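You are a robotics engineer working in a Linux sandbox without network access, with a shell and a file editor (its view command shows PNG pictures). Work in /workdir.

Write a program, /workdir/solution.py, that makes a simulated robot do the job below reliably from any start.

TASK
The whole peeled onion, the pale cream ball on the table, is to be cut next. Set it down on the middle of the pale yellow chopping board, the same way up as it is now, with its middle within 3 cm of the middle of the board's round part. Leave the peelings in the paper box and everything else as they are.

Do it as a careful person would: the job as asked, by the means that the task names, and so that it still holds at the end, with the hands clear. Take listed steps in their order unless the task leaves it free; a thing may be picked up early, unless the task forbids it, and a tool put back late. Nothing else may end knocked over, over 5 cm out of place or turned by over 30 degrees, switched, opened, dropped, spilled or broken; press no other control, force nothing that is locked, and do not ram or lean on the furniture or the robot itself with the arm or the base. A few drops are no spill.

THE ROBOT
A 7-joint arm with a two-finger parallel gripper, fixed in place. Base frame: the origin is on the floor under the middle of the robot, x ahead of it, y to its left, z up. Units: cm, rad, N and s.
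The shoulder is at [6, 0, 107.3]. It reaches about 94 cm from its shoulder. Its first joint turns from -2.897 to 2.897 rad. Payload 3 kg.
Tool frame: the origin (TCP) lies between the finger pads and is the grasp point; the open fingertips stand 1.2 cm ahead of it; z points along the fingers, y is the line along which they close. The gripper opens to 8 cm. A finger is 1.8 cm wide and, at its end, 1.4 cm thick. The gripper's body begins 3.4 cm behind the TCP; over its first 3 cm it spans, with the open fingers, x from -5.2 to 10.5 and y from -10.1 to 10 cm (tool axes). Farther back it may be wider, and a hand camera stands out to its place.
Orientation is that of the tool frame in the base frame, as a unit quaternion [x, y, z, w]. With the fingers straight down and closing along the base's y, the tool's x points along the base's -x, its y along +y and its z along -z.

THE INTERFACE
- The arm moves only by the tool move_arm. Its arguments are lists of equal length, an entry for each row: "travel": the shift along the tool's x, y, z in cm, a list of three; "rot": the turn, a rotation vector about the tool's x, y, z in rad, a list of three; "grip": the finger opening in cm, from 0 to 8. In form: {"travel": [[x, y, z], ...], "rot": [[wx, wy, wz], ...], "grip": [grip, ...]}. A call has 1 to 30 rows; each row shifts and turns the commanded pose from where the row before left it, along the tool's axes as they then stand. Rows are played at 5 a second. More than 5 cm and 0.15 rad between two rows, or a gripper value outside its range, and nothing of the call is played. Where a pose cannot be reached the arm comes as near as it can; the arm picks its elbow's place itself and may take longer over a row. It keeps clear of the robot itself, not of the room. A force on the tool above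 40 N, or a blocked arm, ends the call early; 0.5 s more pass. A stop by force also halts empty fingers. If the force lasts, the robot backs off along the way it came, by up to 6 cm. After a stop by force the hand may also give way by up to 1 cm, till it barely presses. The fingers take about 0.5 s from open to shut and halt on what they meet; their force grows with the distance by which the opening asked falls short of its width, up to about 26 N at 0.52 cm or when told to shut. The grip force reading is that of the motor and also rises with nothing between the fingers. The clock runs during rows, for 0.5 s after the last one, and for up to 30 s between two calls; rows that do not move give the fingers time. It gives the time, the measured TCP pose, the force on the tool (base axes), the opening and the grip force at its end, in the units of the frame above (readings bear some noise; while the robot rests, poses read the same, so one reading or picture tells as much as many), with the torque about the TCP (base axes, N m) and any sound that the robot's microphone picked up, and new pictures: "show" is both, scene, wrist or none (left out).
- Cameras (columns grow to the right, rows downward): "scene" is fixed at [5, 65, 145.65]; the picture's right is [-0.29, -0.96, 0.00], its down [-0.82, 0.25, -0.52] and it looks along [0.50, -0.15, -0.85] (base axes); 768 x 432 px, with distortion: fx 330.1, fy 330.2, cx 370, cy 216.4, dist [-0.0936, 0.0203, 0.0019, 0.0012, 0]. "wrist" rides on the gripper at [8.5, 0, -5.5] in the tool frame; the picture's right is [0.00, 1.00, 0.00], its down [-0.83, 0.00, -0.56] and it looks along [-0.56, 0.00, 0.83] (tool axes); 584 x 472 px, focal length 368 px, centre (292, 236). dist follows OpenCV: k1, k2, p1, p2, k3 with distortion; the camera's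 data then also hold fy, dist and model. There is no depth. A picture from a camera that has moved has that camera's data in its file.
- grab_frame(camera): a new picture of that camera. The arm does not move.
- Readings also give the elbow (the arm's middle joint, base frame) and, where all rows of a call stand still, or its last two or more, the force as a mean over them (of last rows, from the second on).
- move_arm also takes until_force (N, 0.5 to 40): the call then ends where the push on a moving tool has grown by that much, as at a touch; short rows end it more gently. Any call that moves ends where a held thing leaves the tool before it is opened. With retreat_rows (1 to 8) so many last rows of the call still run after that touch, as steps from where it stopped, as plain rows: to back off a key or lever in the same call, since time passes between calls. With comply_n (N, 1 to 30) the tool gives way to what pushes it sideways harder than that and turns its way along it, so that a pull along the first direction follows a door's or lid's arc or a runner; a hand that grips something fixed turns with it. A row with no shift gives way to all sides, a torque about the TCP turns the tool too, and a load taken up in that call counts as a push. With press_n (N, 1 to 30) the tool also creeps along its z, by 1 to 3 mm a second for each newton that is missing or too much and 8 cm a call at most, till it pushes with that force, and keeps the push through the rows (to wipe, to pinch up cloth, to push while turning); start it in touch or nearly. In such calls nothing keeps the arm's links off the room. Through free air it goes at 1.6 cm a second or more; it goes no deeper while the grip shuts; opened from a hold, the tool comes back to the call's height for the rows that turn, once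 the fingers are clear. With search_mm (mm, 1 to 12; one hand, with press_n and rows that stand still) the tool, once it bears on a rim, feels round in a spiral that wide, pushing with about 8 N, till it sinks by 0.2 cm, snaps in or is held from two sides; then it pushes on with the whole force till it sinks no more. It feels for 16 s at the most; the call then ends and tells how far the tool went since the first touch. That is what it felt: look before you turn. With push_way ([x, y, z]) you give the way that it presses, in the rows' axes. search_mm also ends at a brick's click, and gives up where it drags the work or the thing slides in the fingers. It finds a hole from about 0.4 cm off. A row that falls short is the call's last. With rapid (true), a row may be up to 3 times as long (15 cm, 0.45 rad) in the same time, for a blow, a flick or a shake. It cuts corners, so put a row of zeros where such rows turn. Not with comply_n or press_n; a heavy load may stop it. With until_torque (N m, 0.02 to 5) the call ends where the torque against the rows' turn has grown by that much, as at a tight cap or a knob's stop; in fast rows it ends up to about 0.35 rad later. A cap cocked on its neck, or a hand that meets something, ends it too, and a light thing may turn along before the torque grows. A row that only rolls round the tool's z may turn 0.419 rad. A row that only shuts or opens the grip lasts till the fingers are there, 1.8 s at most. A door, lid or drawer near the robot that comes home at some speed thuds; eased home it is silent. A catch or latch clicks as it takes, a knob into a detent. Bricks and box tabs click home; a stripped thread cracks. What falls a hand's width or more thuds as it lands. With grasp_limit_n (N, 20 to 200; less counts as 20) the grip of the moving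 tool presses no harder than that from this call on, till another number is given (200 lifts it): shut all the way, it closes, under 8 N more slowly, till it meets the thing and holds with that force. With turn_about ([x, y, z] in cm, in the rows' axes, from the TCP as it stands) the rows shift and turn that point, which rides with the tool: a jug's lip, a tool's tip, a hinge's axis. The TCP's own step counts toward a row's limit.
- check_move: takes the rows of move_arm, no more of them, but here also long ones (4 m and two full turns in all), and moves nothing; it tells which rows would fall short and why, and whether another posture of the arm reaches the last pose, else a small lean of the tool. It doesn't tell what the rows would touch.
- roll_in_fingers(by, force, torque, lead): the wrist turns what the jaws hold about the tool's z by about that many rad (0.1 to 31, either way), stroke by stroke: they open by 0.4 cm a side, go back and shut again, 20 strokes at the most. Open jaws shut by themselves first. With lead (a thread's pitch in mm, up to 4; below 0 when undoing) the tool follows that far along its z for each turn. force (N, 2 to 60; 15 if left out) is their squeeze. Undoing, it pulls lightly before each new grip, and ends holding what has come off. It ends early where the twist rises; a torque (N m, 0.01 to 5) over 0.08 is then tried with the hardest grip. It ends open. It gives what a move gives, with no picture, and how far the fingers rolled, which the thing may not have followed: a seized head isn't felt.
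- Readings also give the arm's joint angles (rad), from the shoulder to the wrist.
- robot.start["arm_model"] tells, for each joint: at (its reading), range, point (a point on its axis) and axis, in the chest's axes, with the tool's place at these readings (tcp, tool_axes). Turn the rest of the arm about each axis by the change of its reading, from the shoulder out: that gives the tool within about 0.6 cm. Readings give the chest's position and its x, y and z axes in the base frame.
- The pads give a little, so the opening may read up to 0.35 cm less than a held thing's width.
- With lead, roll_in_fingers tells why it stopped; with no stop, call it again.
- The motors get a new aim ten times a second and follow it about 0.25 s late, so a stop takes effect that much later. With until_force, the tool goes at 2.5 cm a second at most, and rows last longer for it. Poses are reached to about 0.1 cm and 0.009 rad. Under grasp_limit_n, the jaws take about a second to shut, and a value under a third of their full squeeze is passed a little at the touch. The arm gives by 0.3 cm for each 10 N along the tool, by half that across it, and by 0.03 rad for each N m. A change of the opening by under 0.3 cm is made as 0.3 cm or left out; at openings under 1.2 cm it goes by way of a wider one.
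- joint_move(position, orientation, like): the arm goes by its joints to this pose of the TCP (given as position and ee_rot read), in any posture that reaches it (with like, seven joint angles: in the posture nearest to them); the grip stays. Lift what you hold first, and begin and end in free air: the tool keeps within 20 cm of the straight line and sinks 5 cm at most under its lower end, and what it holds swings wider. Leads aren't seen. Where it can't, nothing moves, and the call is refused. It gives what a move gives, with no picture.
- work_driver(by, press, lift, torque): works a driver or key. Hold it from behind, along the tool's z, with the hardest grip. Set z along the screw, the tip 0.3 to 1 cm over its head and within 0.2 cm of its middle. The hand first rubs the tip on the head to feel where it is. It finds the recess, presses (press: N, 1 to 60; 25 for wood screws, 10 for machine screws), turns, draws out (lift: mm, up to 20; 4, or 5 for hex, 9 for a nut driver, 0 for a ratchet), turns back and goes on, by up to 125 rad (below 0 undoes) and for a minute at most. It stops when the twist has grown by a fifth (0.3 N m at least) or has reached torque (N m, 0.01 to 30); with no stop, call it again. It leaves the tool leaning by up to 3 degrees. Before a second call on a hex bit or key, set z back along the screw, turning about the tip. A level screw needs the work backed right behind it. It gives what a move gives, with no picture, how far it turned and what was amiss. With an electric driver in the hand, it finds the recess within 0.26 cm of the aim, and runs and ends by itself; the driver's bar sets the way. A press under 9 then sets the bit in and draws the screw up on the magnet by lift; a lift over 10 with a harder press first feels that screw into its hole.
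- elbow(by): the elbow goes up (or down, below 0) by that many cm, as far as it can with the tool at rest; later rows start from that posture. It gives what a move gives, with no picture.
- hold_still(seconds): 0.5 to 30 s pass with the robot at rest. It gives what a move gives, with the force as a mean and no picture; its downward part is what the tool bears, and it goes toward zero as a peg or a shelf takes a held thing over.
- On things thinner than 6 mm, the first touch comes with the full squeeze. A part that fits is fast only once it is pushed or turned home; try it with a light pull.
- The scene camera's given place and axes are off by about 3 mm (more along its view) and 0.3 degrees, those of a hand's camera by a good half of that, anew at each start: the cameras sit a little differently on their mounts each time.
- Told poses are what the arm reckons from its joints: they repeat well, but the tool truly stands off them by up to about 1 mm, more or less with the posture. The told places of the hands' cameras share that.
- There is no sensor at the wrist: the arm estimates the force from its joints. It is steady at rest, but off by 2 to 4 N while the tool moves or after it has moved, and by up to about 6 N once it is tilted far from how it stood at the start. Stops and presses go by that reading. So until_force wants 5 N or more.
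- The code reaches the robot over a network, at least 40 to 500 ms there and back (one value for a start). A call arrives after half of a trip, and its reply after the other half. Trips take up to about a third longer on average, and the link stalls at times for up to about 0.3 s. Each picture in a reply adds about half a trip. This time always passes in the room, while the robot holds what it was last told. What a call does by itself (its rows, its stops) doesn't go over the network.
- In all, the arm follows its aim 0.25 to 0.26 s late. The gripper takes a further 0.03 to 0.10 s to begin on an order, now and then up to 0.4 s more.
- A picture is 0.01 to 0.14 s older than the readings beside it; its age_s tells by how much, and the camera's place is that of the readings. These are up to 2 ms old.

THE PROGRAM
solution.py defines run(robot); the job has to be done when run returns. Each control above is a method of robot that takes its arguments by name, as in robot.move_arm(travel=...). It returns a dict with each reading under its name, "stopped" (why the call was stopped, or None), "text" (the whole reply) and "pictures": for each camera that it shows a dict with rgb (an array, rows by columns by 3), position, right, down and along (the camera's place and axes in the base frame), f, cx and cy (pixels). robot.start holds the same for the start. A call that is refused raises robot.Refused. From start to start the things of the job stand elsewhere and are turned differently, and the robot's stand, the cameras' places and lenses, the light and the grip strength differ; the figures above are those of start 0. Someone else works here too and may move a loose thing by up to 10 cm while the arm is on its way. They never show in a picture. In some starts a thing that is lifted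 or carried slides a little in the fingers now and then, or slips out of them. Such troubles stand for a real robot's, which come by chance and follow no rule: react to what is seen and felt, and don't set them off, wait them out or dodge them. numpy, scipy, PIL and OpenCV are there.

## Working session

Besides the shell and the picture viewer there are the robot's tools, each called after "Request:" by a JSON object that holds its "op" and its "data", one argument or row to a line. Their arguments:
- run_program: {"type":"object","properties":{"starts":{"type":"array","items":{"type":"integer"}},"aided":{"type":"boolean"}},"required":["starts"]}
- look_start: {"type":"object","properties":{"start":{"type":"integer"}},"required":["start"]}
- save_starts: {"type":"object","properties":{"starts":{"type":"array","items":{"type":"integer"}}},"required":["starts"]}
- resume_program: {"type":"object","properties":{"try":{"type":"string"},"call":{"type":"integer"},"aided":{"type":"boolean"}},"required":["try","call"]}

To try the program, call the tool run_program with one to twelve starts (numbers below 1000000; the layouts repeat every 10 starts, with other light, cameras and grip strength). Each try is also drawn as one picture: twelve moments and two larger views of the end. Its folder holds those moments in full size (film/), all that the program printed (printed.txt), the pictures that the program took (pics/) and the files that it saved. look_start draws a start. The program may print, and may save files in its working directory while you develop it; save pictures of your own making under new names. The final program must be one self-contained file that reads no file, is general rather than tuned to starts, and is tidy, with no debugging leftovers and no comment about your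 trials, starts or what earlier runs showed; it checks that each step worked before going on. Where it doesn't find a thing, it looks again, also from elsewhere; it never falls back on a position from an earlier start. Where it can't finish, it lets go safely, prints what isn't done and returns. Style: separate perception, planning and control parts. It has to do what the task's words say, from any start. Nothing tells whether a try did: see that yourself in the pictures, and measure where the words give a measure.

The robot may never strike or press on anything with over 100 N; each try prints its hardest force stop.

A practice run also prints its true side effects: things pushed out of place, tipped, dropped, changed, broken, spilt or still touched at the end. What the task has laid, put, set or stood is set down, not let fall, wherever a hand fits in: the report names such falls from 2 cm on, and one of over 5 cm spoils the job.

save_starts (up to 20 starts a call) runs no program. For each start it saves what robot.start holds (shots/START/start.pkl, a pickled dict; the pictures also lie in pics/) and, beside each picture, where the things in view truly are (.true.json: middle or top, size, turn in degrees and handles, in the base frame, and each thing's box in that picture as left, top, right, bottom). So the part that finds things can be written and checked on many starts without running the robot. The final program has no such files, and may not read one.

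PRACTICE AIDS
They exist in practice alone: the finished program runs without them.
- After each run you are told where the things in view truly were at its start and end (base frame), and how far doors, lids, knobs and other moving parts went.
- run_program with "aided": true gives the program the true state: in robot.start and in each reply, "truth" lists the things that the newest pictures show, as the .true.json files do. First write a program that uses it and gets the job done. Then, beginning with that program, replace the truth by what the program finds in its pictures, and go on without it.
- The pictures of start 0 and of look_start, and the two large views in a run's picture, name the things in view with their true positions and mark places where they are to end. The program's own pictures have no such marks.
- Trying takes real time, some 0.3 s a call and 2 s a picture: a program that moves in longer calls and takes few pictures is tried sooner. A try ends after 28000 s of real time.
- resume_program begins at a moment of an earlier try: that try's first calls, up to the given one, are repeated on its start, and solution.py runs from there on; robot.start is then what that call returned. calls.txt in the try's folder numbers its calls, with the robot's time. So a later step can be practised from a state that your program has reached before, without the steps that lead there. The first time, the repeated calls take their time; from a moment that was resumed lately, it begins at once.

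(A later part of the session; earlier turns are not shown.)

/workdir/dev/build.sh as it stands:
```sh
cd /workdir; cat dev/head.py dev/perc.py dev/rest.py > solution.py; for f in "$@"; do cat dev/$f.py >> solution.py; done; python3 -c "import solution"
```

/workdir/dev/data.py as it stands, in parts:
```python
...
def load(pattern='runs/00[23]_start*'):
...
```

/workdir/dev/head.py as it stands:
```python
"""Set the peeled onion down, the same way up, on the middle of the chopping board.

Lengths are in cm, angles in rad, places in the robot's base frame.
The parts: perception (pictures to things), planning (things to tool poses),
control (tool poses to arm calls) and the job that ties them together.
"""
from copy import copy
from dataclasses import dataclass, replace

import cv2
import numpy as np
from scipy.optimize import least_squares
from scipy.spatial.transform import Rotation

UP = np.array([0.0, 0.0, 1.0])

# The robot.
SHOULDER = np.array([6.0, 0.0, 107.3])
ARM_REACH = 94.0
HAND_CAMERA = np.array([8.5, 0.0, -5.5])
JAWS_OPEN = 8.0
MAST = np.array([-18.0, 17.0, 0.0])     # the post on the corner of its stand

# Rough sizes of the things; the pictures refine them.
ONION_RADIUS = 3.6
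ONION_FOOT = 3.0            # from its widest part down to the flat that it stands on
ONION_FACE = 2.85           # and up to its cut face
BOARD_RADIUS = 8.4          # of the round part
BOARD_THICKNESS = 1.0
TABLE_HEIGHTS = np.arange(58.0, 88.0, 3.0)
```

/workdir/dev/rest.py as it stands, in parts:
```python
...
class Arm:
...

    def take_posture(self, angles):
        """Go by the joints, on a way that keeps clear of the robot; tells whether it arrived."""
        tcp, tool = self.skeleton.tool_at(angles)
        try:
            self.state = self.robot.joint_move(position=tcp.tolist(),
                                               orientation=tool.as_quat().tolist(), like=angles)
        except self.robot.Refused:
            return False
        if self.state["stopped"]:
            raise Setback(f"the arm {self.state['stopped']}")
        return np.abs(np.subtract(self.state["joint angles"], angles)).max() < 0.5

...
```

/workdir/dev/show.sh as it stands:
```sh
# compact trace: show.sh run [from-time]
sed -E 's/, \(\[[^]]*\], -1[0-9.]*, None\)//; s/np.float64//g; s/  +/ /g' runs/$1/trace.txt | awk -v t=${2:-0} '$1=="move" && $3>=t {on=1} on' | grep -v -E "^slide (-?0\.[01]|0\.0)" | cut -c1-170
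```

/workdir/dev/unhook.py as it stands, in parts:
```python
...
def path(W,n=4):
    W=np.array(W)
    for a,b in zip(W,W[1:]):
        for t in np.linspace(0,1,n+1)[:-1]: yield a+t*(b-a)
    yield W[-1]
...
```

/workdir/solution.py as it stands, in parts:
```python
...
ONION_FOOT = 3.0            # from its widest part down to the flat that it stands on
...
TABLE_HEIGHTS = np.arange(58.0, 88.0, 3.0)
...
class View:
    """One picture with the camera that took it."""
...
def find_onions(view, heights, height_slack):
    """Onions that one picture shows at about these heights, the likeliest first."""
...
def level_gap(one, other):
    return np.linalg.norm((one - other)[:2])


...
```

Request:
{"op": "run_program", "data": {
  "starts": [7565,17,343,417,566],
  "aided": true
}}

```text
start 7565: the program ran to its end; ended at 96 s after 71 calls; force stops 0; side effects: none; picture: runs/021_start7565/film.png
truly, at the start (base frame, cm): peeled onion middle [19.3, 45.2, 74.9], turned -95.0 degrees; bamboo chopping board top [16.5, 70.0, 73.0], turned -135.0 degrees
truly, at the end (base frame, cm): peeled onion middle [16.7, 69.8, 75.9], turned -81.0 degrees; bamboo chopping board middle [16.4, 68.5, 72.5], turned -109.0 degrees; carrot peeling middle [20.7, 83.8, 74.3], turned -134.0 degrees; carrot peeling middle [21.8, 84.0, 74.6], turned -131.0 degrees; onion skin middle [25.3, 86.1, 75.1], turned -139.0 degrees; onion skin middle [22.8, 85.8, 74.4], turned -135.0 degrees; outer onion layer middle [19.8, 87.3, 75.1], turned -135.0 degrees; onion skin middle [18.3, 88.3, 73.7], turned -135.0 degrees; folded paper box middle [23.8, 89.4, 74.0], turned -146.0 degrees; onion end middle [29.0, 89.7, 72.6], turned -115.0 degrees; curry plate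 middle [-6.4, 79.2, 74.2], turned -135.0 degrees; spoon middle [7.1, 95.5, 72.9], turned -130.0 degrees
Setback: the onion slipped in the fingers.
The onion stands 0.1 cm from the board's middle.
Done.

start 17: the program ran to its end; ended at 78 s after 59 calls; force stops 0; side effects: none; picture: runs/021_start17/film.png
truly, at the start (base frame, cm): peeled onion middle [23.0, 46.4, 74.9], turned 106.0 degrees; bamboo chopping board top [20.0, 73.5, 73.0], turned -135.0 degrees
truly, at the end (base frame, cm): peeled onion middle [20.2, 73.4, 75.9], turned 105.0 degrees; bamboo chopping board middle [19.9, 72.1, 72.5], turned -109.0 degrees; carrot peeling middle [24.2, 87.4, 74.3], turned -134.0 degrees; carrot peeling middle [25.3, 87.5, 74.6], turned -131.0 degrees; onion skin middle [28.8, 89.6, 75.1], turned -139.0 degrees; onion skin middle [26.3, 89.4, 74.4], turned -135.0 degrees; outer onion layer middle [23.4, 90.8, 75.1], turned -135.0 degrees; onion skin middle [21.8, 91.9, 73.7], turned -135.0 degrees; folded paper box middle [27.3, 92.9, 74.0], turned -146.0 degrees; onion end middle [32.5, 93.3, 72.6], turned -115.0 degrees; curry plate middle [-2.8, 82.7, 74.2], turned -135.0 degrees; onion end middle [29.7, 97.7, 73.2], turned 65.0 degrees; spoon middle [10.6, 99.0, 72.9], turned -130.0 degrees; garlic skin middle [37.7, 102.0, 72.6], turned -55.0 degrees; garlic clove in its skin middle [38.7, 102.7, 72.7], turned -55.0 degrees; small black dish middle [47.0, 99.4, 73.0], turned -135.0 degrees
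truly, parts that move: dial turns from 0 (shut) to 355 (open) degrees: 0 at the start, 0 to 0 on the way, 0 at the end; upper handle of the garlic press turns from 0 (shut) to 125 (open) degrees: -0 at the start, -0 to -0 on the way, -0 at the end
Setback: the onion is no longer where it was.
The onion stands 0.2 cm from the board's middle.
Done.

start 343: the program ran to its end; ended at 74 s after 50 calls; force stops 0; side effects: none; picture: runs/021_start343/film.png
truly, at the start (base frame, cm): peeled onion middle [5.6, 52.7, 74.9], turned -51.0 degrees; bamboo chopping board top [12.9, 73.5, 73.0], turned -135.0 degrees
truly, at the end (base frame, cm): peeled onion middle [12.7, 72.9, 75.9], turned -51.0 degrees; bamboo chopping board top [12.9, 73.5, 73.0], turned -135.0 degrees; bamboo chopping board middle [12.9, 72.1, 72.5], turned -109.0 degrees; carrot peeling middle [17.1, 87.4, 74.3], turned -134.0 degrees; carrot peeling middle [18.3, 87.5, 74.6], turned -131.0 degrees; onion skin middle [21.7, 89.6, 75.1], turned -139.0 degrees; onion skin middle [19.2, 89.4, 74.4], turned -135.0 degrees; outer onion layer middle [16.3, 90.8, 75.1], turned -135.0 degrees; onion skin middle [14.7, 91.9, 73.7], turned -135.0 degrees; folded paper box middle [20.2, 92.9, 74.0], turned -146.0 degrees; onion end middle [25.5, 93.3, 72.6], turned -115.0 degrees; curry plate middle [-9.9, 82.7, 74.2], turned -135.0 degrees; onion end middle [22.6, 97.7, 73.2], turned 65.0 degrees; spoon middle [3.5, 99.0, 72.9], turned -130.0 degrees; dial middle [27.9, 111.4, 76.8], turned to 0.0 degrees (shut 0.0, open 355.0); upper handle of the garlic press middle [18.8, 112.9, 75.2], turned to -0.0 degrees (shut 0.0, open 125.0)
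truly, parts that move: dial turns from 0 (shut) to 355 (open) degrees: 0 at the start, 0 to 0 on the way, 0 at the end; upper handle of the garlic press turns from 0 (shut) to 125 (open) degrees: -0 at the start, -0 to -0 on the way, -0 at the end
The onion stands 0.6 cm from the board's middle.
Done.

start 417: the program ran to its end; ended at 97 s after 61 calls; force stops 0; side effects: none; picture: runs/021_start417/film.png
truly, at the start (base frame, cm): peeled onion middle [23.0, 46.4, 74.9], turned 106.0 degrees; bamboo chopping board top [20.0, 73.5, 73.0], turned -135.0 degrees
truly, at the end (base frame, cm): peeled onion middle [20.0, 72.9, 75.9], turned 104.0 degrees; bamboo chopping board middle [19.9, 72.1, 72.5], turned -109.0 degrees; carrot peeling middle [24.2, 87.4, 74.3], turned -134.0 degrees; carrot peeling middle [25.3, 87.5, 74.6], turned -131.0 degrees; onion skin middle [28.8, 89.6, 75.1], turned -139.0 degrees; onion skin middle [26.3, 89.4, 74.4], turned -135.0 degrees; outer onion layer middle [23.4, 90.8, 75.1], turned -135.0 degrees; onion skin middle [21.8, 91.9, 73.7], turned -135.0 degrees; folded paper box middle [27.3, 92.9, 74.0], turned -146.0 degrees; onion end middle [32.5, 93.3, 72.6], turned -115.0 degrees; curry plate middle [-2.8, 82.7, 74.2], turned -135.0 degrees; onion end middle [29.7, 97.7, 73.2], turned 65.0 degrees; spoon middle [10.6, 99.0, 72.9], turned -130.0 degrees; garlic skin middle [37.7, 102.0, 72.6], turned -55.0 degrees; garlic clove in its skin middle [38.7, 102.7, 72.7], turned -55.0 degrees; small black dish middle [47.0, 99.4, 73.0], turned -135.0 degrees
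truly, parts that move: upper handle of the garlic press turns from 0 (shut) to 125 (open) degrees: -0 at the start, -0 to -0 on the way, -0 at the end
Setback: the onion is no longer where it was.
The onion stands 0.1 cm from the board's middle.
Done.

start 566: the program ran to its end; ended at 70 s after 50 calls; force stops 0; side effects: none; picture: runs/021_start566/film.png
truly, at the start (base frame, cm): peeled onion middle [17.5, 47.9, 74.9], turned 117.0 degrees; bamboo chopping board top [20.0, 73.5, 73.0], turned -135.0 degrees
truly, at the end (base frame, cm): peeled onion middle [20.5, 73.9, 75.9], turned 116.0 degrees; bamboo chopping board middle [20.0, 72.1, 72.5], turned -109.0 degrees; carrot peeling middle [24.2, 87.4, 74.3], turned -134.0 degrees; carrot peeling middle [25.3, 87.5, 74.6], turned -131.0 degrees; onion skin middle [28.8, 89.6, 75.1], turned -139.0 degrees; onion skin middle [26.3, 89.4, 74.4], turned -135.0 degrees; outer onion layer middle [23.4, 90.8, 75.1], turned -135.0 degrees; onion skin middle [21.8, 91.9, 73.7], turned -135.0 degrees; folded paper box middle [27.3, 92.9, 74.0], turned -146.0 degrees; onion end middle [32.6, 93.3, 72.6], turned -115.0 degrees; curry plate middle [-2.8, 82.7, 74.2], turned -135.0 degrees; spoon middle [10.6, 99.0, 72.9], turned -130.0 degrees
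The onion stands 0.7 cm from the board's middle.
Done.
```

```bash
cd /workdir; for r in 021_start7565 021_start17 021_start343 021_start417 021_start566; do echo $r; grep -E "take_posture" runs/$r/trace.txt | sed 's/np.True_/T/; s/take_posture//' | cut -c1-150; done; sh dev/show.sh 021_start7565 | head -60
```

```text
021_start7565
 (T, 3.8, [-50.14, 21.93, 124.85], [1.154, -0.698, 1.248, 1.805, 0.7, 1.196, 1.705], [-0.3, 0.0, -1.2])
 (T, 5.4, [-53.11, -4.84, 144.47], [1.497, -0.559, 1.244, 1.299, 0.405, 1.405, 1.597], [-0.7, 1.6, -0.4])
 (T, 7.9, [-39.38, -6.58, 167.27], [1.573, -0.41, 1.094, 0.742, 0.23, 1.607, 1.491], [-0.6, 2.5, 0.1])
 (T, 10.0, [-8.58, 15.11, 180.45], [1.541, -0.463, 0.288, 0.707, 0.068, 1.597, 1.283], [-0.2, 2.5, 0.0])
 (T, 12.2, [31.85, 26.46, 172.96], [0.827, -0.208, -0.019, 0.763, -0.007, 1.592, 0.801], [0.5, -1.1, 0.1])
 (T, 14.2, [46.88, 34.37, 143.23], [0.744, -0.199, -0.038, 1.499, -0.005, 1.4, 0.705], [0.3, 0.5, 0.4])
 (T, 16.3, [44.4, 32.31, 108.04], [0.695, -0.202, 0.005, 2.304, 0.0, 0.923, 0.698], [0.7, 1.0, -0.6])
021_start17
 (T, 3.4, [-50.22, 21.86, 124.86], [1.148, -0.7, 1.251, 1.798, 0.698, 1.201, 1.7], [0.9, -0.2, -1.9])
 (T, 5.0, [-53.17, -4.85, 144.41], [1.489, -0.571, 1.237, 1.299, 0.426, 1.408, 1.588], [0.8, 0.8, -1.4])
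 (T, 6.7, [-39.32, -6.61, 167.29], [1.573, -0.419, 1.077, 0.747, 0.251, 1.607, 1.484], [0.1, 0.1, -2.0])
 (T, 8.9, [-8.59, 15.15, 180.42], [1.531, -0.464, 0.284, 0.709, 0.082, 1.595, 1.272], [-0.1, -0.4, -0.4])
 (T, 11.0, [31.8, 26.48, 172.95], [0.813, -0.199, -0.012, 0.749, 0.002, 1.602, 0.799], [-0.4, 1.0, 0.4])
 (T, 13.0, [46.89, 34.38, 143.13], [0.731, -0.201, -0.026, 1.501, -0.007, 1.4, 0.703], [0.5, 0.5, 0.1])
 (T, 15.1, [44.38, 32.35, 108.05], [0.684, -0.201, 0.016, 2.302, 0.005, 0.923, 0.698], [0.6, 0.7, 0.5])
021_start343
 (T, 3.5, [-50.06, 22.04, 124.92], [1.152, -0.696, 1.248, 1.801, 0.695, 1.199, 1.705], [-1.3, -0.7, 1.1])
 (T, 5.2, [-53.13, -4.64, 144.44], [1.499, -0.559, 1.239, 1.304, 0.41, 1.4, 1.59], [-0.3, -1.2, 1.8])
 (T, 7.7, [-39.42, -6.59, 167.32], [1.564, -0.419, 1.087, 0.742, 0.244, 1.607, 1.489], [0.8, -0.4, 0.9])
 (T, 9.8, [-8.66, 15.12, 180.42], [1.529, -0.459, 0.288, 0.7, 0.079, 1.6, 1.274], [-1.2, 0.0, 0.1])
 (T, 11.9, [31.87, 26.52, 172.92], [0.833, -0.209, -0.019, 0.77, -0.016, 1.588, 0.803], [0.3, -0.8, -1.2])
 (T, 14.0, [46.87, 34.34, 143.21], [0.749, -0.199, -0.042, 1.499, -0.012, 1.401, 0.703], [-0.4, -0.7, -0.2])
 (T, 16.1, [44.31, 32.34, 108.01], [0.7, -0.202, 0.002, 2.306, -0.002, 0.923, 0.698], [-1.5, -0.4, 0.6])
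021_start417
 (T, 3.6, [-50.22, 21.87, 124.92], [1.145, -0.702, 1.251, 1.794, 0.7, 1.208, 1.702], [0.9, 2.8, -0.4])
 (T, 5.3, [-53.16, -4.8, 144.48], [1.504, -0.55, 1.248, 1.302, 0.394, 1.398, 1.602], [0.0, 1.8, -1.0])
 (T, 7.2, [-39.36, -6.55, 167.34], [1.597, -0.403, 1.093, 0.75, 0.215, 1.599, 1.497], [-0.1, 2.1, -1.4])
 (T, 9.6, [-8.66, 15.18, 180.4], [1.555, -0.456, 0.291, 0.698, 0.056, 1.6, 1.286], [-0.4, 3.3, -0.5])
 (T, 11.8, [31.83, 26.47, 172.98], [0.805, -0.204, -0.007, 0.756, 0.005, 1.597, 0.796], [1.6, 1.9, -1.2])
 (T, 13.9, [46.9, 34.35, 143.14], [0.724, -0.202, -0.021, 1.503, -0.005, 1.396, 0.698], [2.2, 1.8, 1.0])
 (T, 16.2, [44.37, 32.33, 108.03], [0.679, -0.202, 0.019, 2.304, 0.009, 0.923, 0.691], [1.2, 1.0, 0.5])
021_start566
 (T, 3.4, [-50.21, 21.9, 124.87], [1.148, -0.698, 1.251, 1.798, 0.698, 1.201, 1.7], [-2.1, -0.2, 1.3])
 (T, 5.7, [-53.2, -4.63, 144.31], [1.501, -0.555, 1.243, 1.306, 0.405, 1.398, 1.6], [-0.1, -0.3, 0.3])
 (T, 7.5, [-39.41, -6.52, 167.23], [1.611, -0.412, 1.072, 0.768, 0.222, 1.592, 1.487], [-2.6, -2.7, 0.8])
 (T, 9.6, [-8.56, 15.23, 180.4], [1.545, -0.456, 0.293, 0.698, 0.058, 1.602, 1.285], [-3.7, -2.6, 3.3])
 (T, 11.6, [31.73, 26.64, 172.98], [0.857, -0.195, -0.03, 0.744, -0.026, 1.604, 0.81], [-3.6, 1.1, 2.7])
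 (T, 13.6, [46.8, 34.44, 143.24], [0.77, -0.204, -0.058, 1.506, -0.014, 1.391, 0.709], [-1.7, 1.1, 1.7])
 (T, 16.4, [44.39, 32.4, 108.02], [0.717, -0.197, -0.016, 2.299, -0.003, 0.929, 0.705], [-1.9, 0.3, 0.4])
 move 21 21.1 [16.54, 51.7, 92.02] h2.08 t0.30 [-0.4, -0.5, -0.2] 8.0 0.1 [([19.3, 45.2, 74.9], -95.0, 0)]
 move 6 23.8 [21.66, 41.37, 88.08] h2.09 t0.30 [1.7, 1.3, -1.9] 8.0 0.1 [([19.3, 45.2, 74.9], -95.0, 0)]
measure_onion [19.43 45.29 75.11] r3.68 w7.12 ax-79 sup1.00 tilt5 [-0.03 -0.08 1. ]
 move 12 27.8 [17.93, 69.65, 95.29] h3.02 t0.30 [-0.2, -0.5, -0.9] 8.0 0.1 [([19.3, 45.2, 74.9], -95.0, 0)]
locate_board [16.93 69.79 73.11] r8.65 seen0.98
 move 14 31.4 [19.48, 45.33, 81.3] h1.76 t0.00 [-0.9, -0.7, -1.1] 8.0 0.1 [([19.3, 45.2, 74.9], -95.0, 0)]
refit_onion [19.45 45.18 75.11] sup0.92 rel [-0.03 -0.15 -6.19]
 move 3 32.8 [19.39, 45.33, 81.19] h1.76 t0.00 [-0.9, -0.2, -0.5] 8.0 0.0 [([19.3, 45.2, 74.9], -95.0, 0)]
refit_onion [19.44 45.17 75.11] sup0.92 rel [ 0.05 -0.16 -6.08]
 move 12 36.0 [19.41, 45.28, 75.2] h1.76 t0.00 [1.4, 0.4, -2.2] 8.0 0.1 [([19.3, 45.2, 74.9], -95.0, 0)]
refit_onion [19.36 45.31 75.11] sup0.89 rel [-0.05 0.03 -0.09]
 move 3 37.6 [19.4, 45.25, 75.23] h1.76 t0.00 [0.4, -0.2, -2.5] 6.93 30.1 [([19.4, 45.2, 74.9], -95.0, 0)]
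refit_onion [19.47 45.37 75.11] sup0.95 rel [ 0.07 0.12 -0.12]
 move 5 39.4 [19.38, 45.23, 77.6] h1.76 t0.00 [0.0, 0.3, -1.5] 6.93 30.5 [([19.3, 45.2, 77.2], -95.0, 0)]
 move 12 43.1 [18.39, 54.75, 77.86] h1.76 t0.00 [-1.6, 0.1, 3.3] 6.39 17.0 [([18.6, 53.4, 75.5], -91.0, 29)]
slide None
 move 9 44.3 [18.44, 54.81, 78.12] h1.76 t0.00 [1.1, 0.6, 3.9] 6.15 8.9 in row 2: the force on the tool [([18.7, 53.3, 75.4], -92.0, 26)]
 move 3 47.1 [18.47, 54.83, 78.42] h1.76 t0.00 [-0.3, 0.4, -0.4] 8.0 0.1 [([20.5, 52.0, 74.9], -86.0, 0)]
 move 6 48.9 [18.39, 54.61, 83.52] h1.76 t0.00 [-0.3, -1.5, -0.9] 8.0 0.0 [([20.5, 52.0, 74.9], -86.0, 0)]
let_go 
 move 14 52.4 [12.14, 56.26, 93.05] h2.95 t0.30 [2.0, -1.0, 1.2] 8.0 0.0 [([20.5, 52.0, 74.9], -86.0, 0)]
 move 4 54.6 [14.24, 53.73, 90.97] h2.90 t0.30 [0.5, 2.2, 1.9] 8.0 0.1 [([20.5, 52.0, 74.9], -86.0, 0)]
 move 6 57.3 [25.07, 50.97, 87.98] h2.89 t0.30 [-0.3, 1.6, -0.3] 8.0 0.0 [([20.5, 52.0, 74.9], -86.0, 0)]
measure_onion [20.66 52.13 75.19] r3.66 w7.08 ax-69 sup1.00 tilt4 [ 0.04 -0.05 1. ]
 move 9 60.1 [17.97, 69.6, 95.37] h3.02 t0.30 [-0.4, -1.9, -1.2] 8.0 0.1 [([20.5, 52.0, 74.9], -86.0, 0)]
locate_board [16.93 69.79 73.11] r8.65 seen0.98
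 move 13 63.6 [20.69, 52.21, 81.3] h1.94 t0.01 [-0.6, 0.0, -0.6] 8.0 0.0 [([20.5, 52.0, 74.9], -86.0, 0)]
refit_onion [20.78 51.93 75.19] sup0.82 rel [ 0.09 -0.28 -6.11]
 move 3 65.0 [20.74, 52.16, 81.3] h1.95 t0.00 [0.5, 1.5, -0.3] 8.0 0.0 [([20.5, 52.0, 74.9], -86.0, 0)]
refit_onion [20.74 51.94 75.19] sup0.85 rel [ 0. -0.22 -6.11]
 move 13 68.5 [20.69, 52.1, 75.32] h1.94 t0.00 [1.1, -0.5, 0.8] 8.0 0.0 [([20.5, 52.0, 74.9], -86.0, 0)]
refit_onion [20.62 52.1 75.19] sup0.91 rel [-0.07 -0. -0.13]
 move 3 70.2 [20.69, 52.1, 75.35] h1.94 t0.00 [0.8, -1.6, 0.4] 6.96 30.3 [([20.6, 52.0, 74.9], -86.0, 0)]
refit_onion [20.75 52.13 75.19] sup0.93 rel [ 0.06 0.03 -0.16]
 move 5 72.0 [20.74, 52.13, 77.66] h1.94 t0.00 [-0.6, 0.9, -1.9] 6.96 29.6 [([20.7, 52.1, 77.1], -86.0, 0)]
 move 5 73.8 [20.1, 55.03, 77.64] h1.94 t0.00 [0.9, 0.4, -1.7] 6.96 29.5 [([20.0, 55.0, 77.2], -86.0, 0)]
 move 5 75.5 [19.55, 57.32, 77.69] h1.94 t0.00 [0.2, 0.4, -1.4] 6.96 29.2 [([19.5, 57.3, 77.2], -86.0, 0)]
 move 5 77.3 [19.09, 59.85, 77.62] h1.94 t0.00 [-0.6, 1.1, -1.7] 6.96 30.0 [([19.0, 59.8, 77.1], -86.0, 0)]
 move 6 79.3 [18.36, 62.78, 77.67] h1.94 t0.01 [-0.1, 1.0, -3.9] 6.96 30.1 [([18.3, 62.7, 77.2], -86.0, 0)]
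 move 10 82.1 [16.89, 69.76, 77.69] h1.94 t0.00 [0.1, -0.1, -1.4] 6.89 29.7 [([16.8, 69.7, 77.1], -81.0, 1)]
board_is_below (True, array([16.93, 69.79, 73.11]))
 move 6 84.1 [16.95, 69.77, 76.57] h1.94 t0.01 [0.4, 0.4, -0.9] 6.89 29.7 in row 4: the force on the tool [([16.9, 69.7, 76.0], -81.0, 1)]
 move 3 85.5 [16.94, 69.77, 76.57] h1.94 t0.01 [0.6, 0.1, 0.9] 7.99 0.0 [([16.7, 69.8, 75.9], -81.0, 0)]
 move 7 87.5 [16.88, 69.79, 84.11] h1.94 t0.01 [-0.5, -0.5, -2.7] 7.99 0.1 [([16.7, 69.8, 75.9], -81.0, 0)]
 move 13 90.9 [10.47, 70.65, 91.34] h3.02 t0.30 [-0.3, -1.3, -0.1] 7.99 0.0 [([16.7, 69.8, 75.9], -81.0, 0)]
 move 6 93.6 [21.45, 69.29, 88.96] h3.01 t0.30 [-0.3, 0.2, 0.2] 7.99 0.0 [([16.7, 69.8, 75.9], -81.0, 0)]
measure_onion [16.89 69.88 76.22] r3.65 w7.07 ax-62 sup1.00 tilt4 [ 0.05 -0.05 1. ]
 move 5 95.6 [18.02, 69.65, 95.36] h3.02 t0.30 [1.3, -1.2, -1.2] 7.99 0.0 [([16.7, 69.8, 75.9], -81.0, 0)]
locate_board [16.93 69.79 73.11] r8.65 seen0.81
refit_onion [16.89 69.88 76.22] sup1.00 rel [ -1.13 0.23 -19.14]
```

View /workdir/runs/021_start7565/film.png

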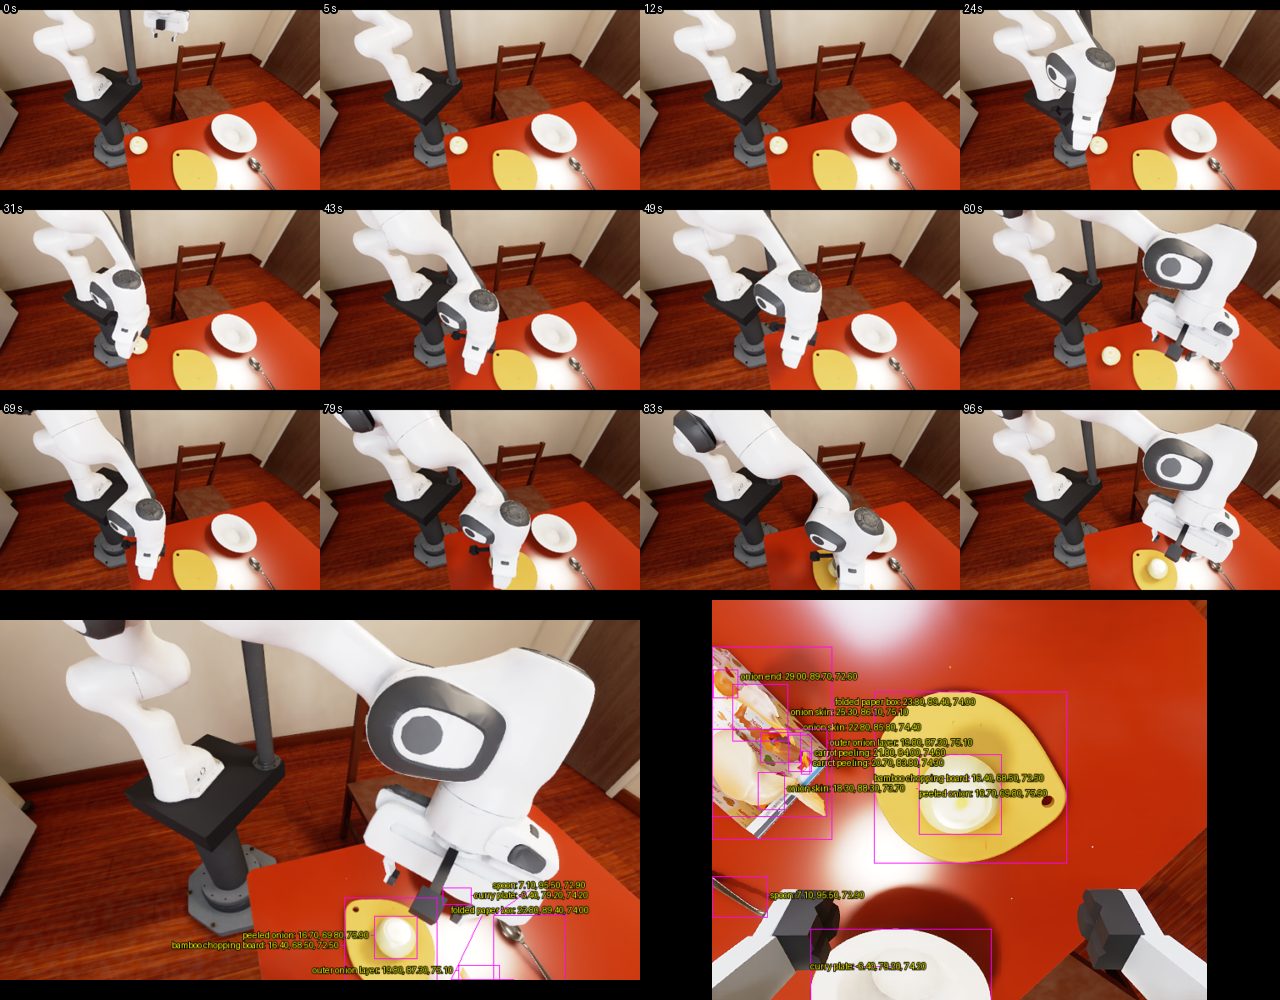

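```bash
cd /workdir; sh dev/build.sh; cat > /tmp/all.py <<'E'
import pickle,glob,json,numpy as np,sys
from multiprocessing import Pool
sys.path.insert(0,'/workdir')
from solution import *
def one(d):
    s=pickle.load(open(d+'/start.pkl','rb'))
    T=json.load(open(d+'/pics/000_scene.true.json'))['things']
    on=[t for t in T if t['name']=='peeled onion']
    v=View(s['pictures']['scene'])
    f=[o for o in find_onions(v,TABLE_HEIGHTS+ONION_FOOT,5.0) if o.support>0.7][:2]
    if not on: return d,None,[]
    c=np.array(on[0]['centre'])
    return d,c,[(round(float(level_gap(o.centre,c)),1),round(float(o.centre[2]-c[2]),1),round(float(o.support),2)) for o in f]
if __name__=='__main__':
    with Pool(4) as p: R=p.map(one,sorted(glob.glob('/workdir/shots/*')))
    good=[r for r in R if r[2] and r[2][0][0]<4 and abs(r[2][0][1])<4]
    print(len(good),len(R))
    for r in R:
        if not any(r is g for g in good): print(r[0].split('/')[-1],r[1],r[2])
E
time python /tmp/all.py
```

```text
154 161
1 [35.9 61.  74.9] [(2.9, -4.3, 0.92)]
300 [37.9 55.2 74.9] []
301 [35.9 61.  74.9] [(2.0, -9.4, 0.96)]
323 [ 5.6 52.7 74.9] [(6.9, -3.3, 0.97)]
341 [35.9 61.  74.9] [(13.5, -6.6, 0.81)]
533 [ 5.6 52.7 74.9] []
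543 [ 5.6 52.7 74.9] [(8.0, -3.8, 0.96)]
real	1m43.985s
user	3m8.776s
sys	0m11.360s
```

Request:
{"op": "run_program", "data": {
  "starts": [603,583,493,523,477,345,513,455,445,463,336,319],
  "aided": false
}}

```text
start 603: the program ran to its end; ended at 87 s after 67 calls; force stops 0; side effects: none; picture: runs/022_start603/film.png
truly, at the start (base frame, cm): peeled onion middle [5.6, 52.7, 74.9], turned -51.0 degrees; bamboo chopping board top [12.9, 73.5, 73.0], turned -135.0 degrees
truly, at the end (base frame, cm): peeled onion middle [13.0, 73.2, 75.9], turned -45.0 degrees; bamboo chopping board top [12.9, 73.5, 73.0], turned -135.0 degrees; bamboo chopping board middle [12.9, 72.1, 72.5], turned -109.0 degrees; carrot peeling middle [17.1, 87.4, 74.3], turned -134.0 degrees; carrot peeling middle [18.3, 87.5, 74.6], turned -131.0 degrees; onion skin middle [21.7, 89.6, 75.1], turned -139.0 degrees; onion skin middle [19.2, 89.4, 74.4], turned -135.0 degrees; outer onion layer middle [16.3, 90.8, 75.1], turned -135.0 degrees; onion skin middle [14.7, 91.9, 73.7], turned -135.0 degrees; folded paper box middle [20.2, 92.9, 74.0], turned -146.0 degrees; onion end middle [25.5, 93.3, 72.6], turned -115.0 degrees; curry plate middle [-9.9, 82.7, 74.2], turned -135.0 degrees; spoon middle [3.5, 99.0, 72.9], turned -130.0 degrees
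Setback: the onion slipped in the fingers.
The onion stands 0.1 cm from the board's middle.
Done.

start 583: the program ran to its end; ended at 68 s after 48 calls; force stops 0; side effects: none; picture: runs/022_start583/film.png
truly, at the start (base frame, cm): peeled onion middle [5.6, 52.7, 74.9], turned -52.0 degrees; bamboo chopping board top [12.9, 73.5, 73.0], turned -135.0 degrees
truly, at the end (base frame, cm): peeled onion middle [13.2, 73.2, 75.9], turned -51.0 degrees; bamboo chopping board middle [12.9, 72.1, 72.5], turned -109.0 degrees; carrot peeling middle [17.1, 87.4, 74.3], turned -134.0 degrees; carrot peeling middle [18.3, 87.5, 74.6], turned -131.0 degrees; onion skin middle [21.8, 89.6, 75.1], turned -139.0 degrees; onion skin middle [19.2, 89.4, 74.4], turned -135.0 degrees; outer onion layer middle [16.3, 90.8, 75.1], turned -135.0 degrees; onion skin middle [14.7, 91.9, 73.7], turned -135.0 degrees; folded paper box middle [20.2, 92.9, 74.0], turned -146.0 degrees; onion end middle [25.5, 93.3, 72.6], turned -115.0 degrees; curry plate middle [-9.9, 82.7, 74.2], turned -135.0 degrees; spoon middle [3.5, 99.0, 72.9], turned -130.0 degrees; block of curry roux middle [49.0, 88.4, 73.3], turned -135.0 degrees
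The onion stands 0.1 cm from the board's middle.
Done.

start 493: the program ran to its end; ended at 88 s after 50 calls; force stops 0; side effects: none; picture: runs/022_start493/film.png
truly, at the start (base frame, cm): peeled onion middle [5.6, 52.7, 74.9], turned -51.0 degrees; bamboo chopping board top [12.9, 73.5, 73.0], turned -135.0 degrees
truly, at the end (base frame, cm): peeled onion middle [13.4, 73.3, 75.9], turned -51.0 degrees; bamboo chopping board middle [12.9, 72.1, 72.5], turned -109.0 degrees; carrot peeling middle [17.1, 87.4, 74.3], turned -134.0 degrees; carrot peeling middle [18.3, 87.5, 74.6], turned -131.0 degrees; onion skin middle [21.7, 89.6, 75.1], turned -139.0 degrees; onion skin middle [19.2, 89.4, 74.4], turned -135.0 degrees; outer onion layer middle [16.3, 90.8, 75.1], turned -135.0 degrees; onion skin middle [14.7, 91.9, 73.7], turned -135.0 degrees; folded paper box middle [20.2, 92.9, 74.0], turned -146.0 degrees; onion end middle [25.5, 93.3, 72.6], turned -115.0 degrees; curry plate middle [-9.9, 82.7, 74.2], turned -135.0 degrees; spoon middle [3.5, 99.0, 72.9], turned -130.0 degrees; garlic clove in its skin middle [40.5, 91.4, 72.7], turned -125.0 degrees; block of curry roux middle [46.6, 90.7, 73.3], turned -135.0 degrees; block of curry roux middle [48.9, 88.4, 73.3], turned -135.0 degrees
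The onion stands 0.3 cm from the board's middle.
Done.

start 523: the program ran to its end; ended at 75 s after 48 calls; force stops 0; side effects: none; picture: runs/022_start523/film.png
truly, at the start (base frame, cm): peeled onion middle [5.6, 52.7, 74.9], turned -52.0 degrees; bamboo chopping board top [12.9, 73.5, 73.0], turned -135.0 degrees
truly, at the end (base frame, cm): peeled onion middle [13.3, 73.5, 75.9], turned -51.0 degrees; bamboo chopping board middle [12.9, 72.1, 72.5], turned -109.0 degrees; carrot peeling middle [17.1, 87.4, 74.3], turned -134.0 degrees; carrot peeling middle [18.3, 87.5, 74.6], turned -131.0 degrees; onion skin middle [21.8, 89.6, 75.1], turned -139.0 degrees; onion skin middle [19.2, 89.4, 74.4], turned -135.0 degrees; outer onion layer middle [16.3, 90.8, 75.1], turned -135.0 degrees; onion skin middle [14.7, 91.9, 73.7], turned -135.0 degrees; folded paper box middle [20.2, 92.9, 74.0], turned -146.0 degrees; onion end middle [25.5, 93.3, 72.6], turned -115.0 degrees; curry plate middle [-9.9, 82.7, 74.2], turned -135.0 degrees; onion end middle [22.6, 97.7, 73.2], turned 65.0 degrees; spoon middle [3.5, 99.0, 72.9], turned -130.0 degrees; garlic skin middle [39.5, 92.1, 72.6], turned -125.0 degrees; garlic clove in its skin middle [40.5, 91.4, 72.7], turned -125.0 degrees; garlic skin middle [30.6, 102.0, 72.6], turned -55.0 degrees
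The onion stands 0.2 cm from the board's middle.
Done.

start 477: the program ran to its end; ended at 88 s after 60 calls; force stops 0; side effects: none; picture: runs/022_start477/film.png
truly, at the start (base frame, cm): peeled onion middle [23.0, 46.4, 74.9], turned 106.0 degrees; bamboo chopping board top [20.0, 73.5, 73.0], turned -135.0 degrees; curry plate middle [-2.8, 82.7, 74.2], turned -135.0 degrees
truly, at the end (base frame, cm): peeled onion middle [20.3, 73.2, 75.9], turned 109.0 degrees; bamboo chopping board top [20.0, 73.5, 73.0], turned -135.0 degrees; bamboo chopping board middle [19.9, 72.1, 72.5], turned -109.0 degrees; carrot peeling middle [24.2, 87.4, 74.3], turned -134.0 degrees; carrot peeling middle [25.3, 87.5, 74.6], turned -131.0 degrees; onion skin middle [28.8, 89.6, 75.1], turned -139.0 degrees; onion skin middle [26.3, 89.4, 74.4], turned -135.0 degrees; outer onion layer middle [23.4, 90.8, 75.1], turned -135.0 degrees; onion skin middle [21.8, 91.9, 73.7], turned -135.0 degrees; folded paper box middle [27.3, 92.9, 74.0], turned -146.0 degrees; onion end middle [32.5, 93.3, 72.6], turned -115.0 degrees; curry plate middle [-2.8, 82.7, 74.2], turned -135.0 degrees; spoon middle [10.6, 99.0, 72.9], turned -130.0 degrees
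Setback: the onion slipped in the fingers.
The onion stands 0.1 cm from the board's middle.
Done.

start 345: the program ran to its end; ended at 50 s after 41 calls; force stops 0; side effects: none; picture: runs/022_start345/film.png
truly, at the start (base frame, cm): peeled onion middle [19.3, 45.2, 74.9], turned -95.0 degrees; bamboo chopping board top [16.4, 70.0, 73.0], turned -135.0 degrees; curry plate middle [-6.4, 79.2, 74.2], turned -135.0 degrees; bamboo chopping board middle [16.4, 68.5, 72.5], turned -109.0 degrees
truly, at the end (base frame, cm): peeled onion middle [16.7, 69.3, 75.9], turned -95.0 degrees; bamboo chopping board top [16.4, 70.0, 73.0], turned -135.0 degrees; bamboo chopping board middle [16.4, 68.5, 72.5], turned -109.0 degrees; carrot peeling middle [20.7, 83.8, 74.3], turned -134.0 degrees; carrot peeling middle [21.8, 84.0, 74.6], turned -131.0 degrees; onion skin middle [25.3, 86.1, 75.1], turned -139.0 degrees; onion skin middle [22.8, 85.8, 74.4], turned -135.0 degrees; outer onion layer middle [19.8, 87.3, 75.1], turned -135.0 degrees; onion skin middle [18.3, 88.3, 73.7], turned -135.0 degrees; folded paper box middle [23.8, 89.4, 74.0], turned -146.0 degrees; onion end middle [29.0, 89.7, 72.6], turned -115.0 degrees; curry plate middle [-6.4, 79.2, 74.2], turned -135.0 degrees; spoon middle [7.1, 95.5, 72.9], turned -130.0 degrees
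The onion stands 0.4 cm from the board's middle.
Done.

start 513: the program ran to its end; ended at 66 s after 53 calls; force stops 0; side effects: none; picture: runs/022_start513/film.png
truly, at the start (base frame, cm): peeled onion middle [5.6, 52.7, 74.9], turned -51.0 degrees; bamboo chopping board top [12.9, 73.5, 73.0], turned -135.0 degrees
truly, at the end (base frame, cm): peeled onion middle [13.4, 73.2, 75.9], turned -51.0 degrees; bamboo chopping board middle [12.9, 72.1, 72.5], turned -109.0 degrees; carrot peeling middle [17.1, 87.4, 74.3], turned -134.0 degrees; carrot peeling middle [18.3, 87.5, 74.6], turned -131.0 degrees; onion skin middle [21.7, 89.6, 75.1], turned -139.0 degrees; onion skin middle [19.2, 89.4, 74.4], turned -135.0 degrees; outer onion layer middle [16.3, 90.8, 75.1], turned -135.0 degrees; onion skin middle [14.7, 91.9, 73.7], turned -135.0 degrees; folded paper box middle [20.2, 92.9, 74.0], turned -146.0 degrees; onion end middle [25.5, 93.3, 72.6], turned -115.0 degrees; curry plate middle [-9.9, 82.7, 74.2], turned -135.0 degrees; onion end middle [22.6, 97.7, 73.2], turned 65.0 degrees; spoon middle [3.5, 99.0, 72.9], turned -130.0 degrees; garlic skin middle [39.4, 92.1, 72.6], turned -125.0 degrees; garlic clove in its skin middle [40.5, 91.4, 72.7], turned -125.0 degrees; garlic skin middle [30.6, 102.0, 72.6], turned -55.0 degrees
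Setback: the onion is no longer where it was.
The onion stands 0.2 cm from the board's middle.
Done.

start 455: the program ran to its end; ended at 47 s after 41 calls; force stops 0; side effects: none; picture: runs/022_start455/film.png
truly, at the start (base frame, cm): peeled onion middle [19.3, 45.2, 74.9], turned -95.0 degrees; bamboo chopping board top [16.4, 70.0, 73.0], turned -135.0 degrees; curry plate middle [-6.4, 79.2, 74.2], turned -135.0 degrees
truly, at the end (base frame, cm): peeled onion middle [17.0, 69.8, 75.9], turned -95.0 degrees; bamboo chopping board middle [16.4, 68.5, 72.5], turned -109.0 degrees; carrot peeling middle [20.7, 83.8, 74.3], turned -134.0 degrees; carrot peeling middle [21.8, 84.0, 74.6], turned -131.0 degrees; onion skin middle [25.3, 86.1, 75.1], turned -139.0 degrees; onion skin middle [22.8, 85.8, 74.4], turned -135.0 degrees; outer onion layer middle [19.8, 87.3, 75.1], turned -135.0 degrees; onion skin middle [18.3, 88.3, 73.7], turned -135.0 degrees; folded paper box middle [23.8, 89.4, 74.0], turned -146.0 degrees; onion end middle [29.0, 89.7, 72.6], turned -115.0 degrees; curry plate middle [-6.4, 79.2, 74.2], turned -135.0 degrees; onion end middle [26.1, 94.2, 73.2], turned 65.0 degrees; spoon middle [7.1, 95.5, 72.9], turned -130.0 degrees; garlic skin middle [34.2, 98.5, 72.6], turned -55.0 degrees; garlic clove in its skin middle [35.2, 99.2, 72.7], turned -55.0 degrees; small black dish middle [43.5, 95.8, 73.0], turned -135.0 degrees
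truly, parts that move: upper handle of the garlic press turns from 0 (shut) to 125 (open) degrees: -0 at the start, -0 to -0 on the way, -0 at the end
The onion stands 0.2 cm from the board's middle.
Done.

start 445: the program ran to its end; ended at 81 s after 52 calls; force stops 0; side effects: none; picture: runs/022_start445/film.png
truly, at the start (base frame, cm): peeled onion middle [19.3, 45.2, 74.9], turned -95.0 degrees; bamboo chopping board top [16.4, 70.0, 73.0], turned -135.0 degrees; bamboo chopping board middle [16.4, 68.5, 72.5], turned -109.0 degrees; curry plate middle [-6.4, 79.2, 74.2], turned -135.0 degrees
truly, at the end (base frame, cm): peeled onion middle [16.6, 69.6, 75.9], turned -91.0 degrees; bamboo chopping board middle [16.4, 68.5, 72.5], turned -109.0 degrees; carrot peeling middle [20.7, 83.8, 74.3], turned -134.0 degrees; carrot peeling middle [21.8, 84.0, 74.6], turned -131.0 degrees; onion skin middle [25.3, 86.1, 75.1], turned -139.0 degrees; onion skin middle [22.8, 85.8, 74.4], turned -135.0 degrees; outer onion layer middle [19.8, 87.3, 75.1], turned -135.0 degrees; onion skin middle [18.3, 88.3, 73.7], turned -135.0 degrees; folded paper box middle [23.8, 89.4, 74.0], turned -146.0 degrees; onion end middle [29.0, 89.7, 72.6], turned -115.0 degrees; curry plate middle [-6.4, 79.2, 74.2], turned -135.0 degrees; onion end middle [26.1, 94.2, 73.2], turned 65.0 degrees; spoon middle [7.1, 95.5, 72.9], turned -130.0 degrees; garlic skin middle [43.0, 88.5, 72.6], turned -125.0 degrees; garlic clove in its skin middle [44.0, 87.8, 72.7], turned -125.0 degrees; garlic skin middle [34.2, 98.5, 72.6], turned -55.0 degrees
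Setback: the onion is no longer where it was.
The onion stands 0.3 cm from the board's middle.
Done.

start 463: the program ran to its end; ended at 68 s after 43 calls; force stops 0; side effects: none; picture: runs/022_start463/film.png
truly, at the start (base frame, cm): peeled onion middle [5.6, 52.7, 74.9], turned -51.0 degrees; bamboo chopping board top [12.9, 73.5, 73.0], turned -135.0 degrees
truly, at the end (base frame, cm): peeled onion middle [13.2, 73.1, 75.9], turned -51.0 degrees; bamboo chopping board middle [12.9, 72.1, 72.5], turned -109.0 degrees; carrot peeling middle [17.1, 87.4, 74.3], turned -134.0 degrees; carrot peeling middle [18.3, 87.5, 74.6], turned -131.0 degrees; onion skin middle [21.7, 89.6, 75.1], turned -139.0 degrees; onion skin middle [19.2, 89.4, 74.4], turned -135.0 degrees; outer onion layer middle [16.3, 90.8, 75.1], turned -135.0 degrees; onion skin middle [14.7, 91.9, 73.7], turned -135.0 degrees; folded paper box middle [20.2, 92.9, 74.0], turned -146.0 degrees; onion end middle [25.5, 93.3, 72.6], turned -115.0 degrees; curry plate middle [-9.9, 82.7, 74.2], turned -135.0 degrees; spoon middle [3.5, 99.0, 72.9], turned -130.0 degrees; upper handle of the garlic press middle [18.8, 112.9, 75.2], turned to -0.0 degrees (shut 0.0, open 125.0)
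truly, parts that move: upper handle of the garlic press turns from 0 (shut) to 125 (open) degrees: -0 at the start, -0 to -0 on the way, -0 at the end
The onion stands 0.2 cm from the board's middle.
Done.

start 336: the program ran to its end; ended at 147 s after 109 calls; force stops 0; side effects: none; picture: runs/022_start336/film.png
truly, at the start (base frame, cm): peeled onion middle [17.5, 47.9, 74.9], turned 117.0 degrees; bamboo chopping board top [20.0, 73.5, 73.0], turned -135.0 degrees
truly, at the end (base frame, cm): peeled onion middle [20.1, 73.4, 75.9], turned 122.0 degrees; bamboo chopping board middle [19.9, 72.1, 72.5], turned -109.0 degrees; carrot peeling middle [24.2, 87.4, 74.3], turned -134.0 degrees; carrot peeling middle [25.3, 87.5, 74.6], turned -131.0 degrees; onion skin middle [28.8, 89.6, 75.1], turned -139.0 degrees; onion skin middle [26.3, 89.4, 74.4], turned -135.0 degrees; outer onion layer middle [23.4, 90.8, 75.1], turned -135.0 degrees; onion skin middle [21.8, 91.9, 73.7], turned -135.0 degrees; folded paper box middle [27.3, 92.9, 74.0], turned -146.0 degrees; onion end middle [32.5, 93.3, 72.6], turned -115.0 degrees; curry plate middle [-2.8, 82.7, 74.2], turned -135.0 degrees; onion end middle [29.7, 97.7, 73.2], turned 65.0 degrees; spoon middle [10.6, 99.0, 72.9], turned -130.0 degrees; garlic skin middle [46.5, 92.1, 72.6], turned -125.0 degrees; garlic clove in its skin middle [47.5, 91.4, 72.7], turned -125.0 degrees; garlic skin middle [37.7, 102.0, 72.6], turned -55.0 degrees
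Setback: the onion slipped in the fingers.
Setback: the onion is no longer where it was.
Setback: the onion slipped in the fingers.
Setback: the onion slipped in the fingers.
The onion stands 0.3 cm from the board's middle.
Done.

start 319: the program ran to its end; ended at 68 s after 52 calls; force stops 0; side effects: none; picture: runs/022_start319/film.png
truly, at the start (base frame, cm): peeled onion middle [31.0, 61.2, 74.9], turned 94.0 degrees; bamboo chopping board top [20.0, 80.6, 73.0], turned -135.0 degrees
truly, at the end (base frame, cm): peeled onion middle [20.2, 80.1, 75.9], turned 94.0 degrees; bamboo chopping board middle [20.0, 79.2, 72.5], turned -109.0 degrees; carrot peeling middle [24.2, 94.5, 74.3], turned -134.0 degrees; carrot peeling middle [25.3, 94.6, 74.6], turned -131.0 degrees; onion skin middle [28.8, 96.7, 75.1], turned -139.0 degrees; onion skin middle [26.3, 96.4, 74.4], turned -135.0 degrees; outer onion layer middle [23.4, 97.9, 75.1], turned -135.0 degrees; onion skin middle [21.8, 98.9, 73.7], turned -135.0 degrees; folded paper box middle [27.3, 100.0, 74.0], turned -146.0 degrees; curry plate middle [-2.8, 89.8, 74.2], turned -135.0 degrees; onion end middle [29.7, 104.8, 73.2], turned 65.0 degrees; spoon middle [10.6, 106.1, 72.9], turned -130.0 degrees; upper handle of the garlic press middle [25.9, 120.0, 75.2], turned to -0.0 degrees (shut 0.0, open 125.0)
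truly, parts that move: upper handle of the garlic press turns from 0 (shut) to 125 (open) degrees: -0 at the start, -0 to -0 on the way, -0 at the end
Setback: the onion is no longer where it was.
The onion stands 0.2 cm from the board's middle.
Done.
```

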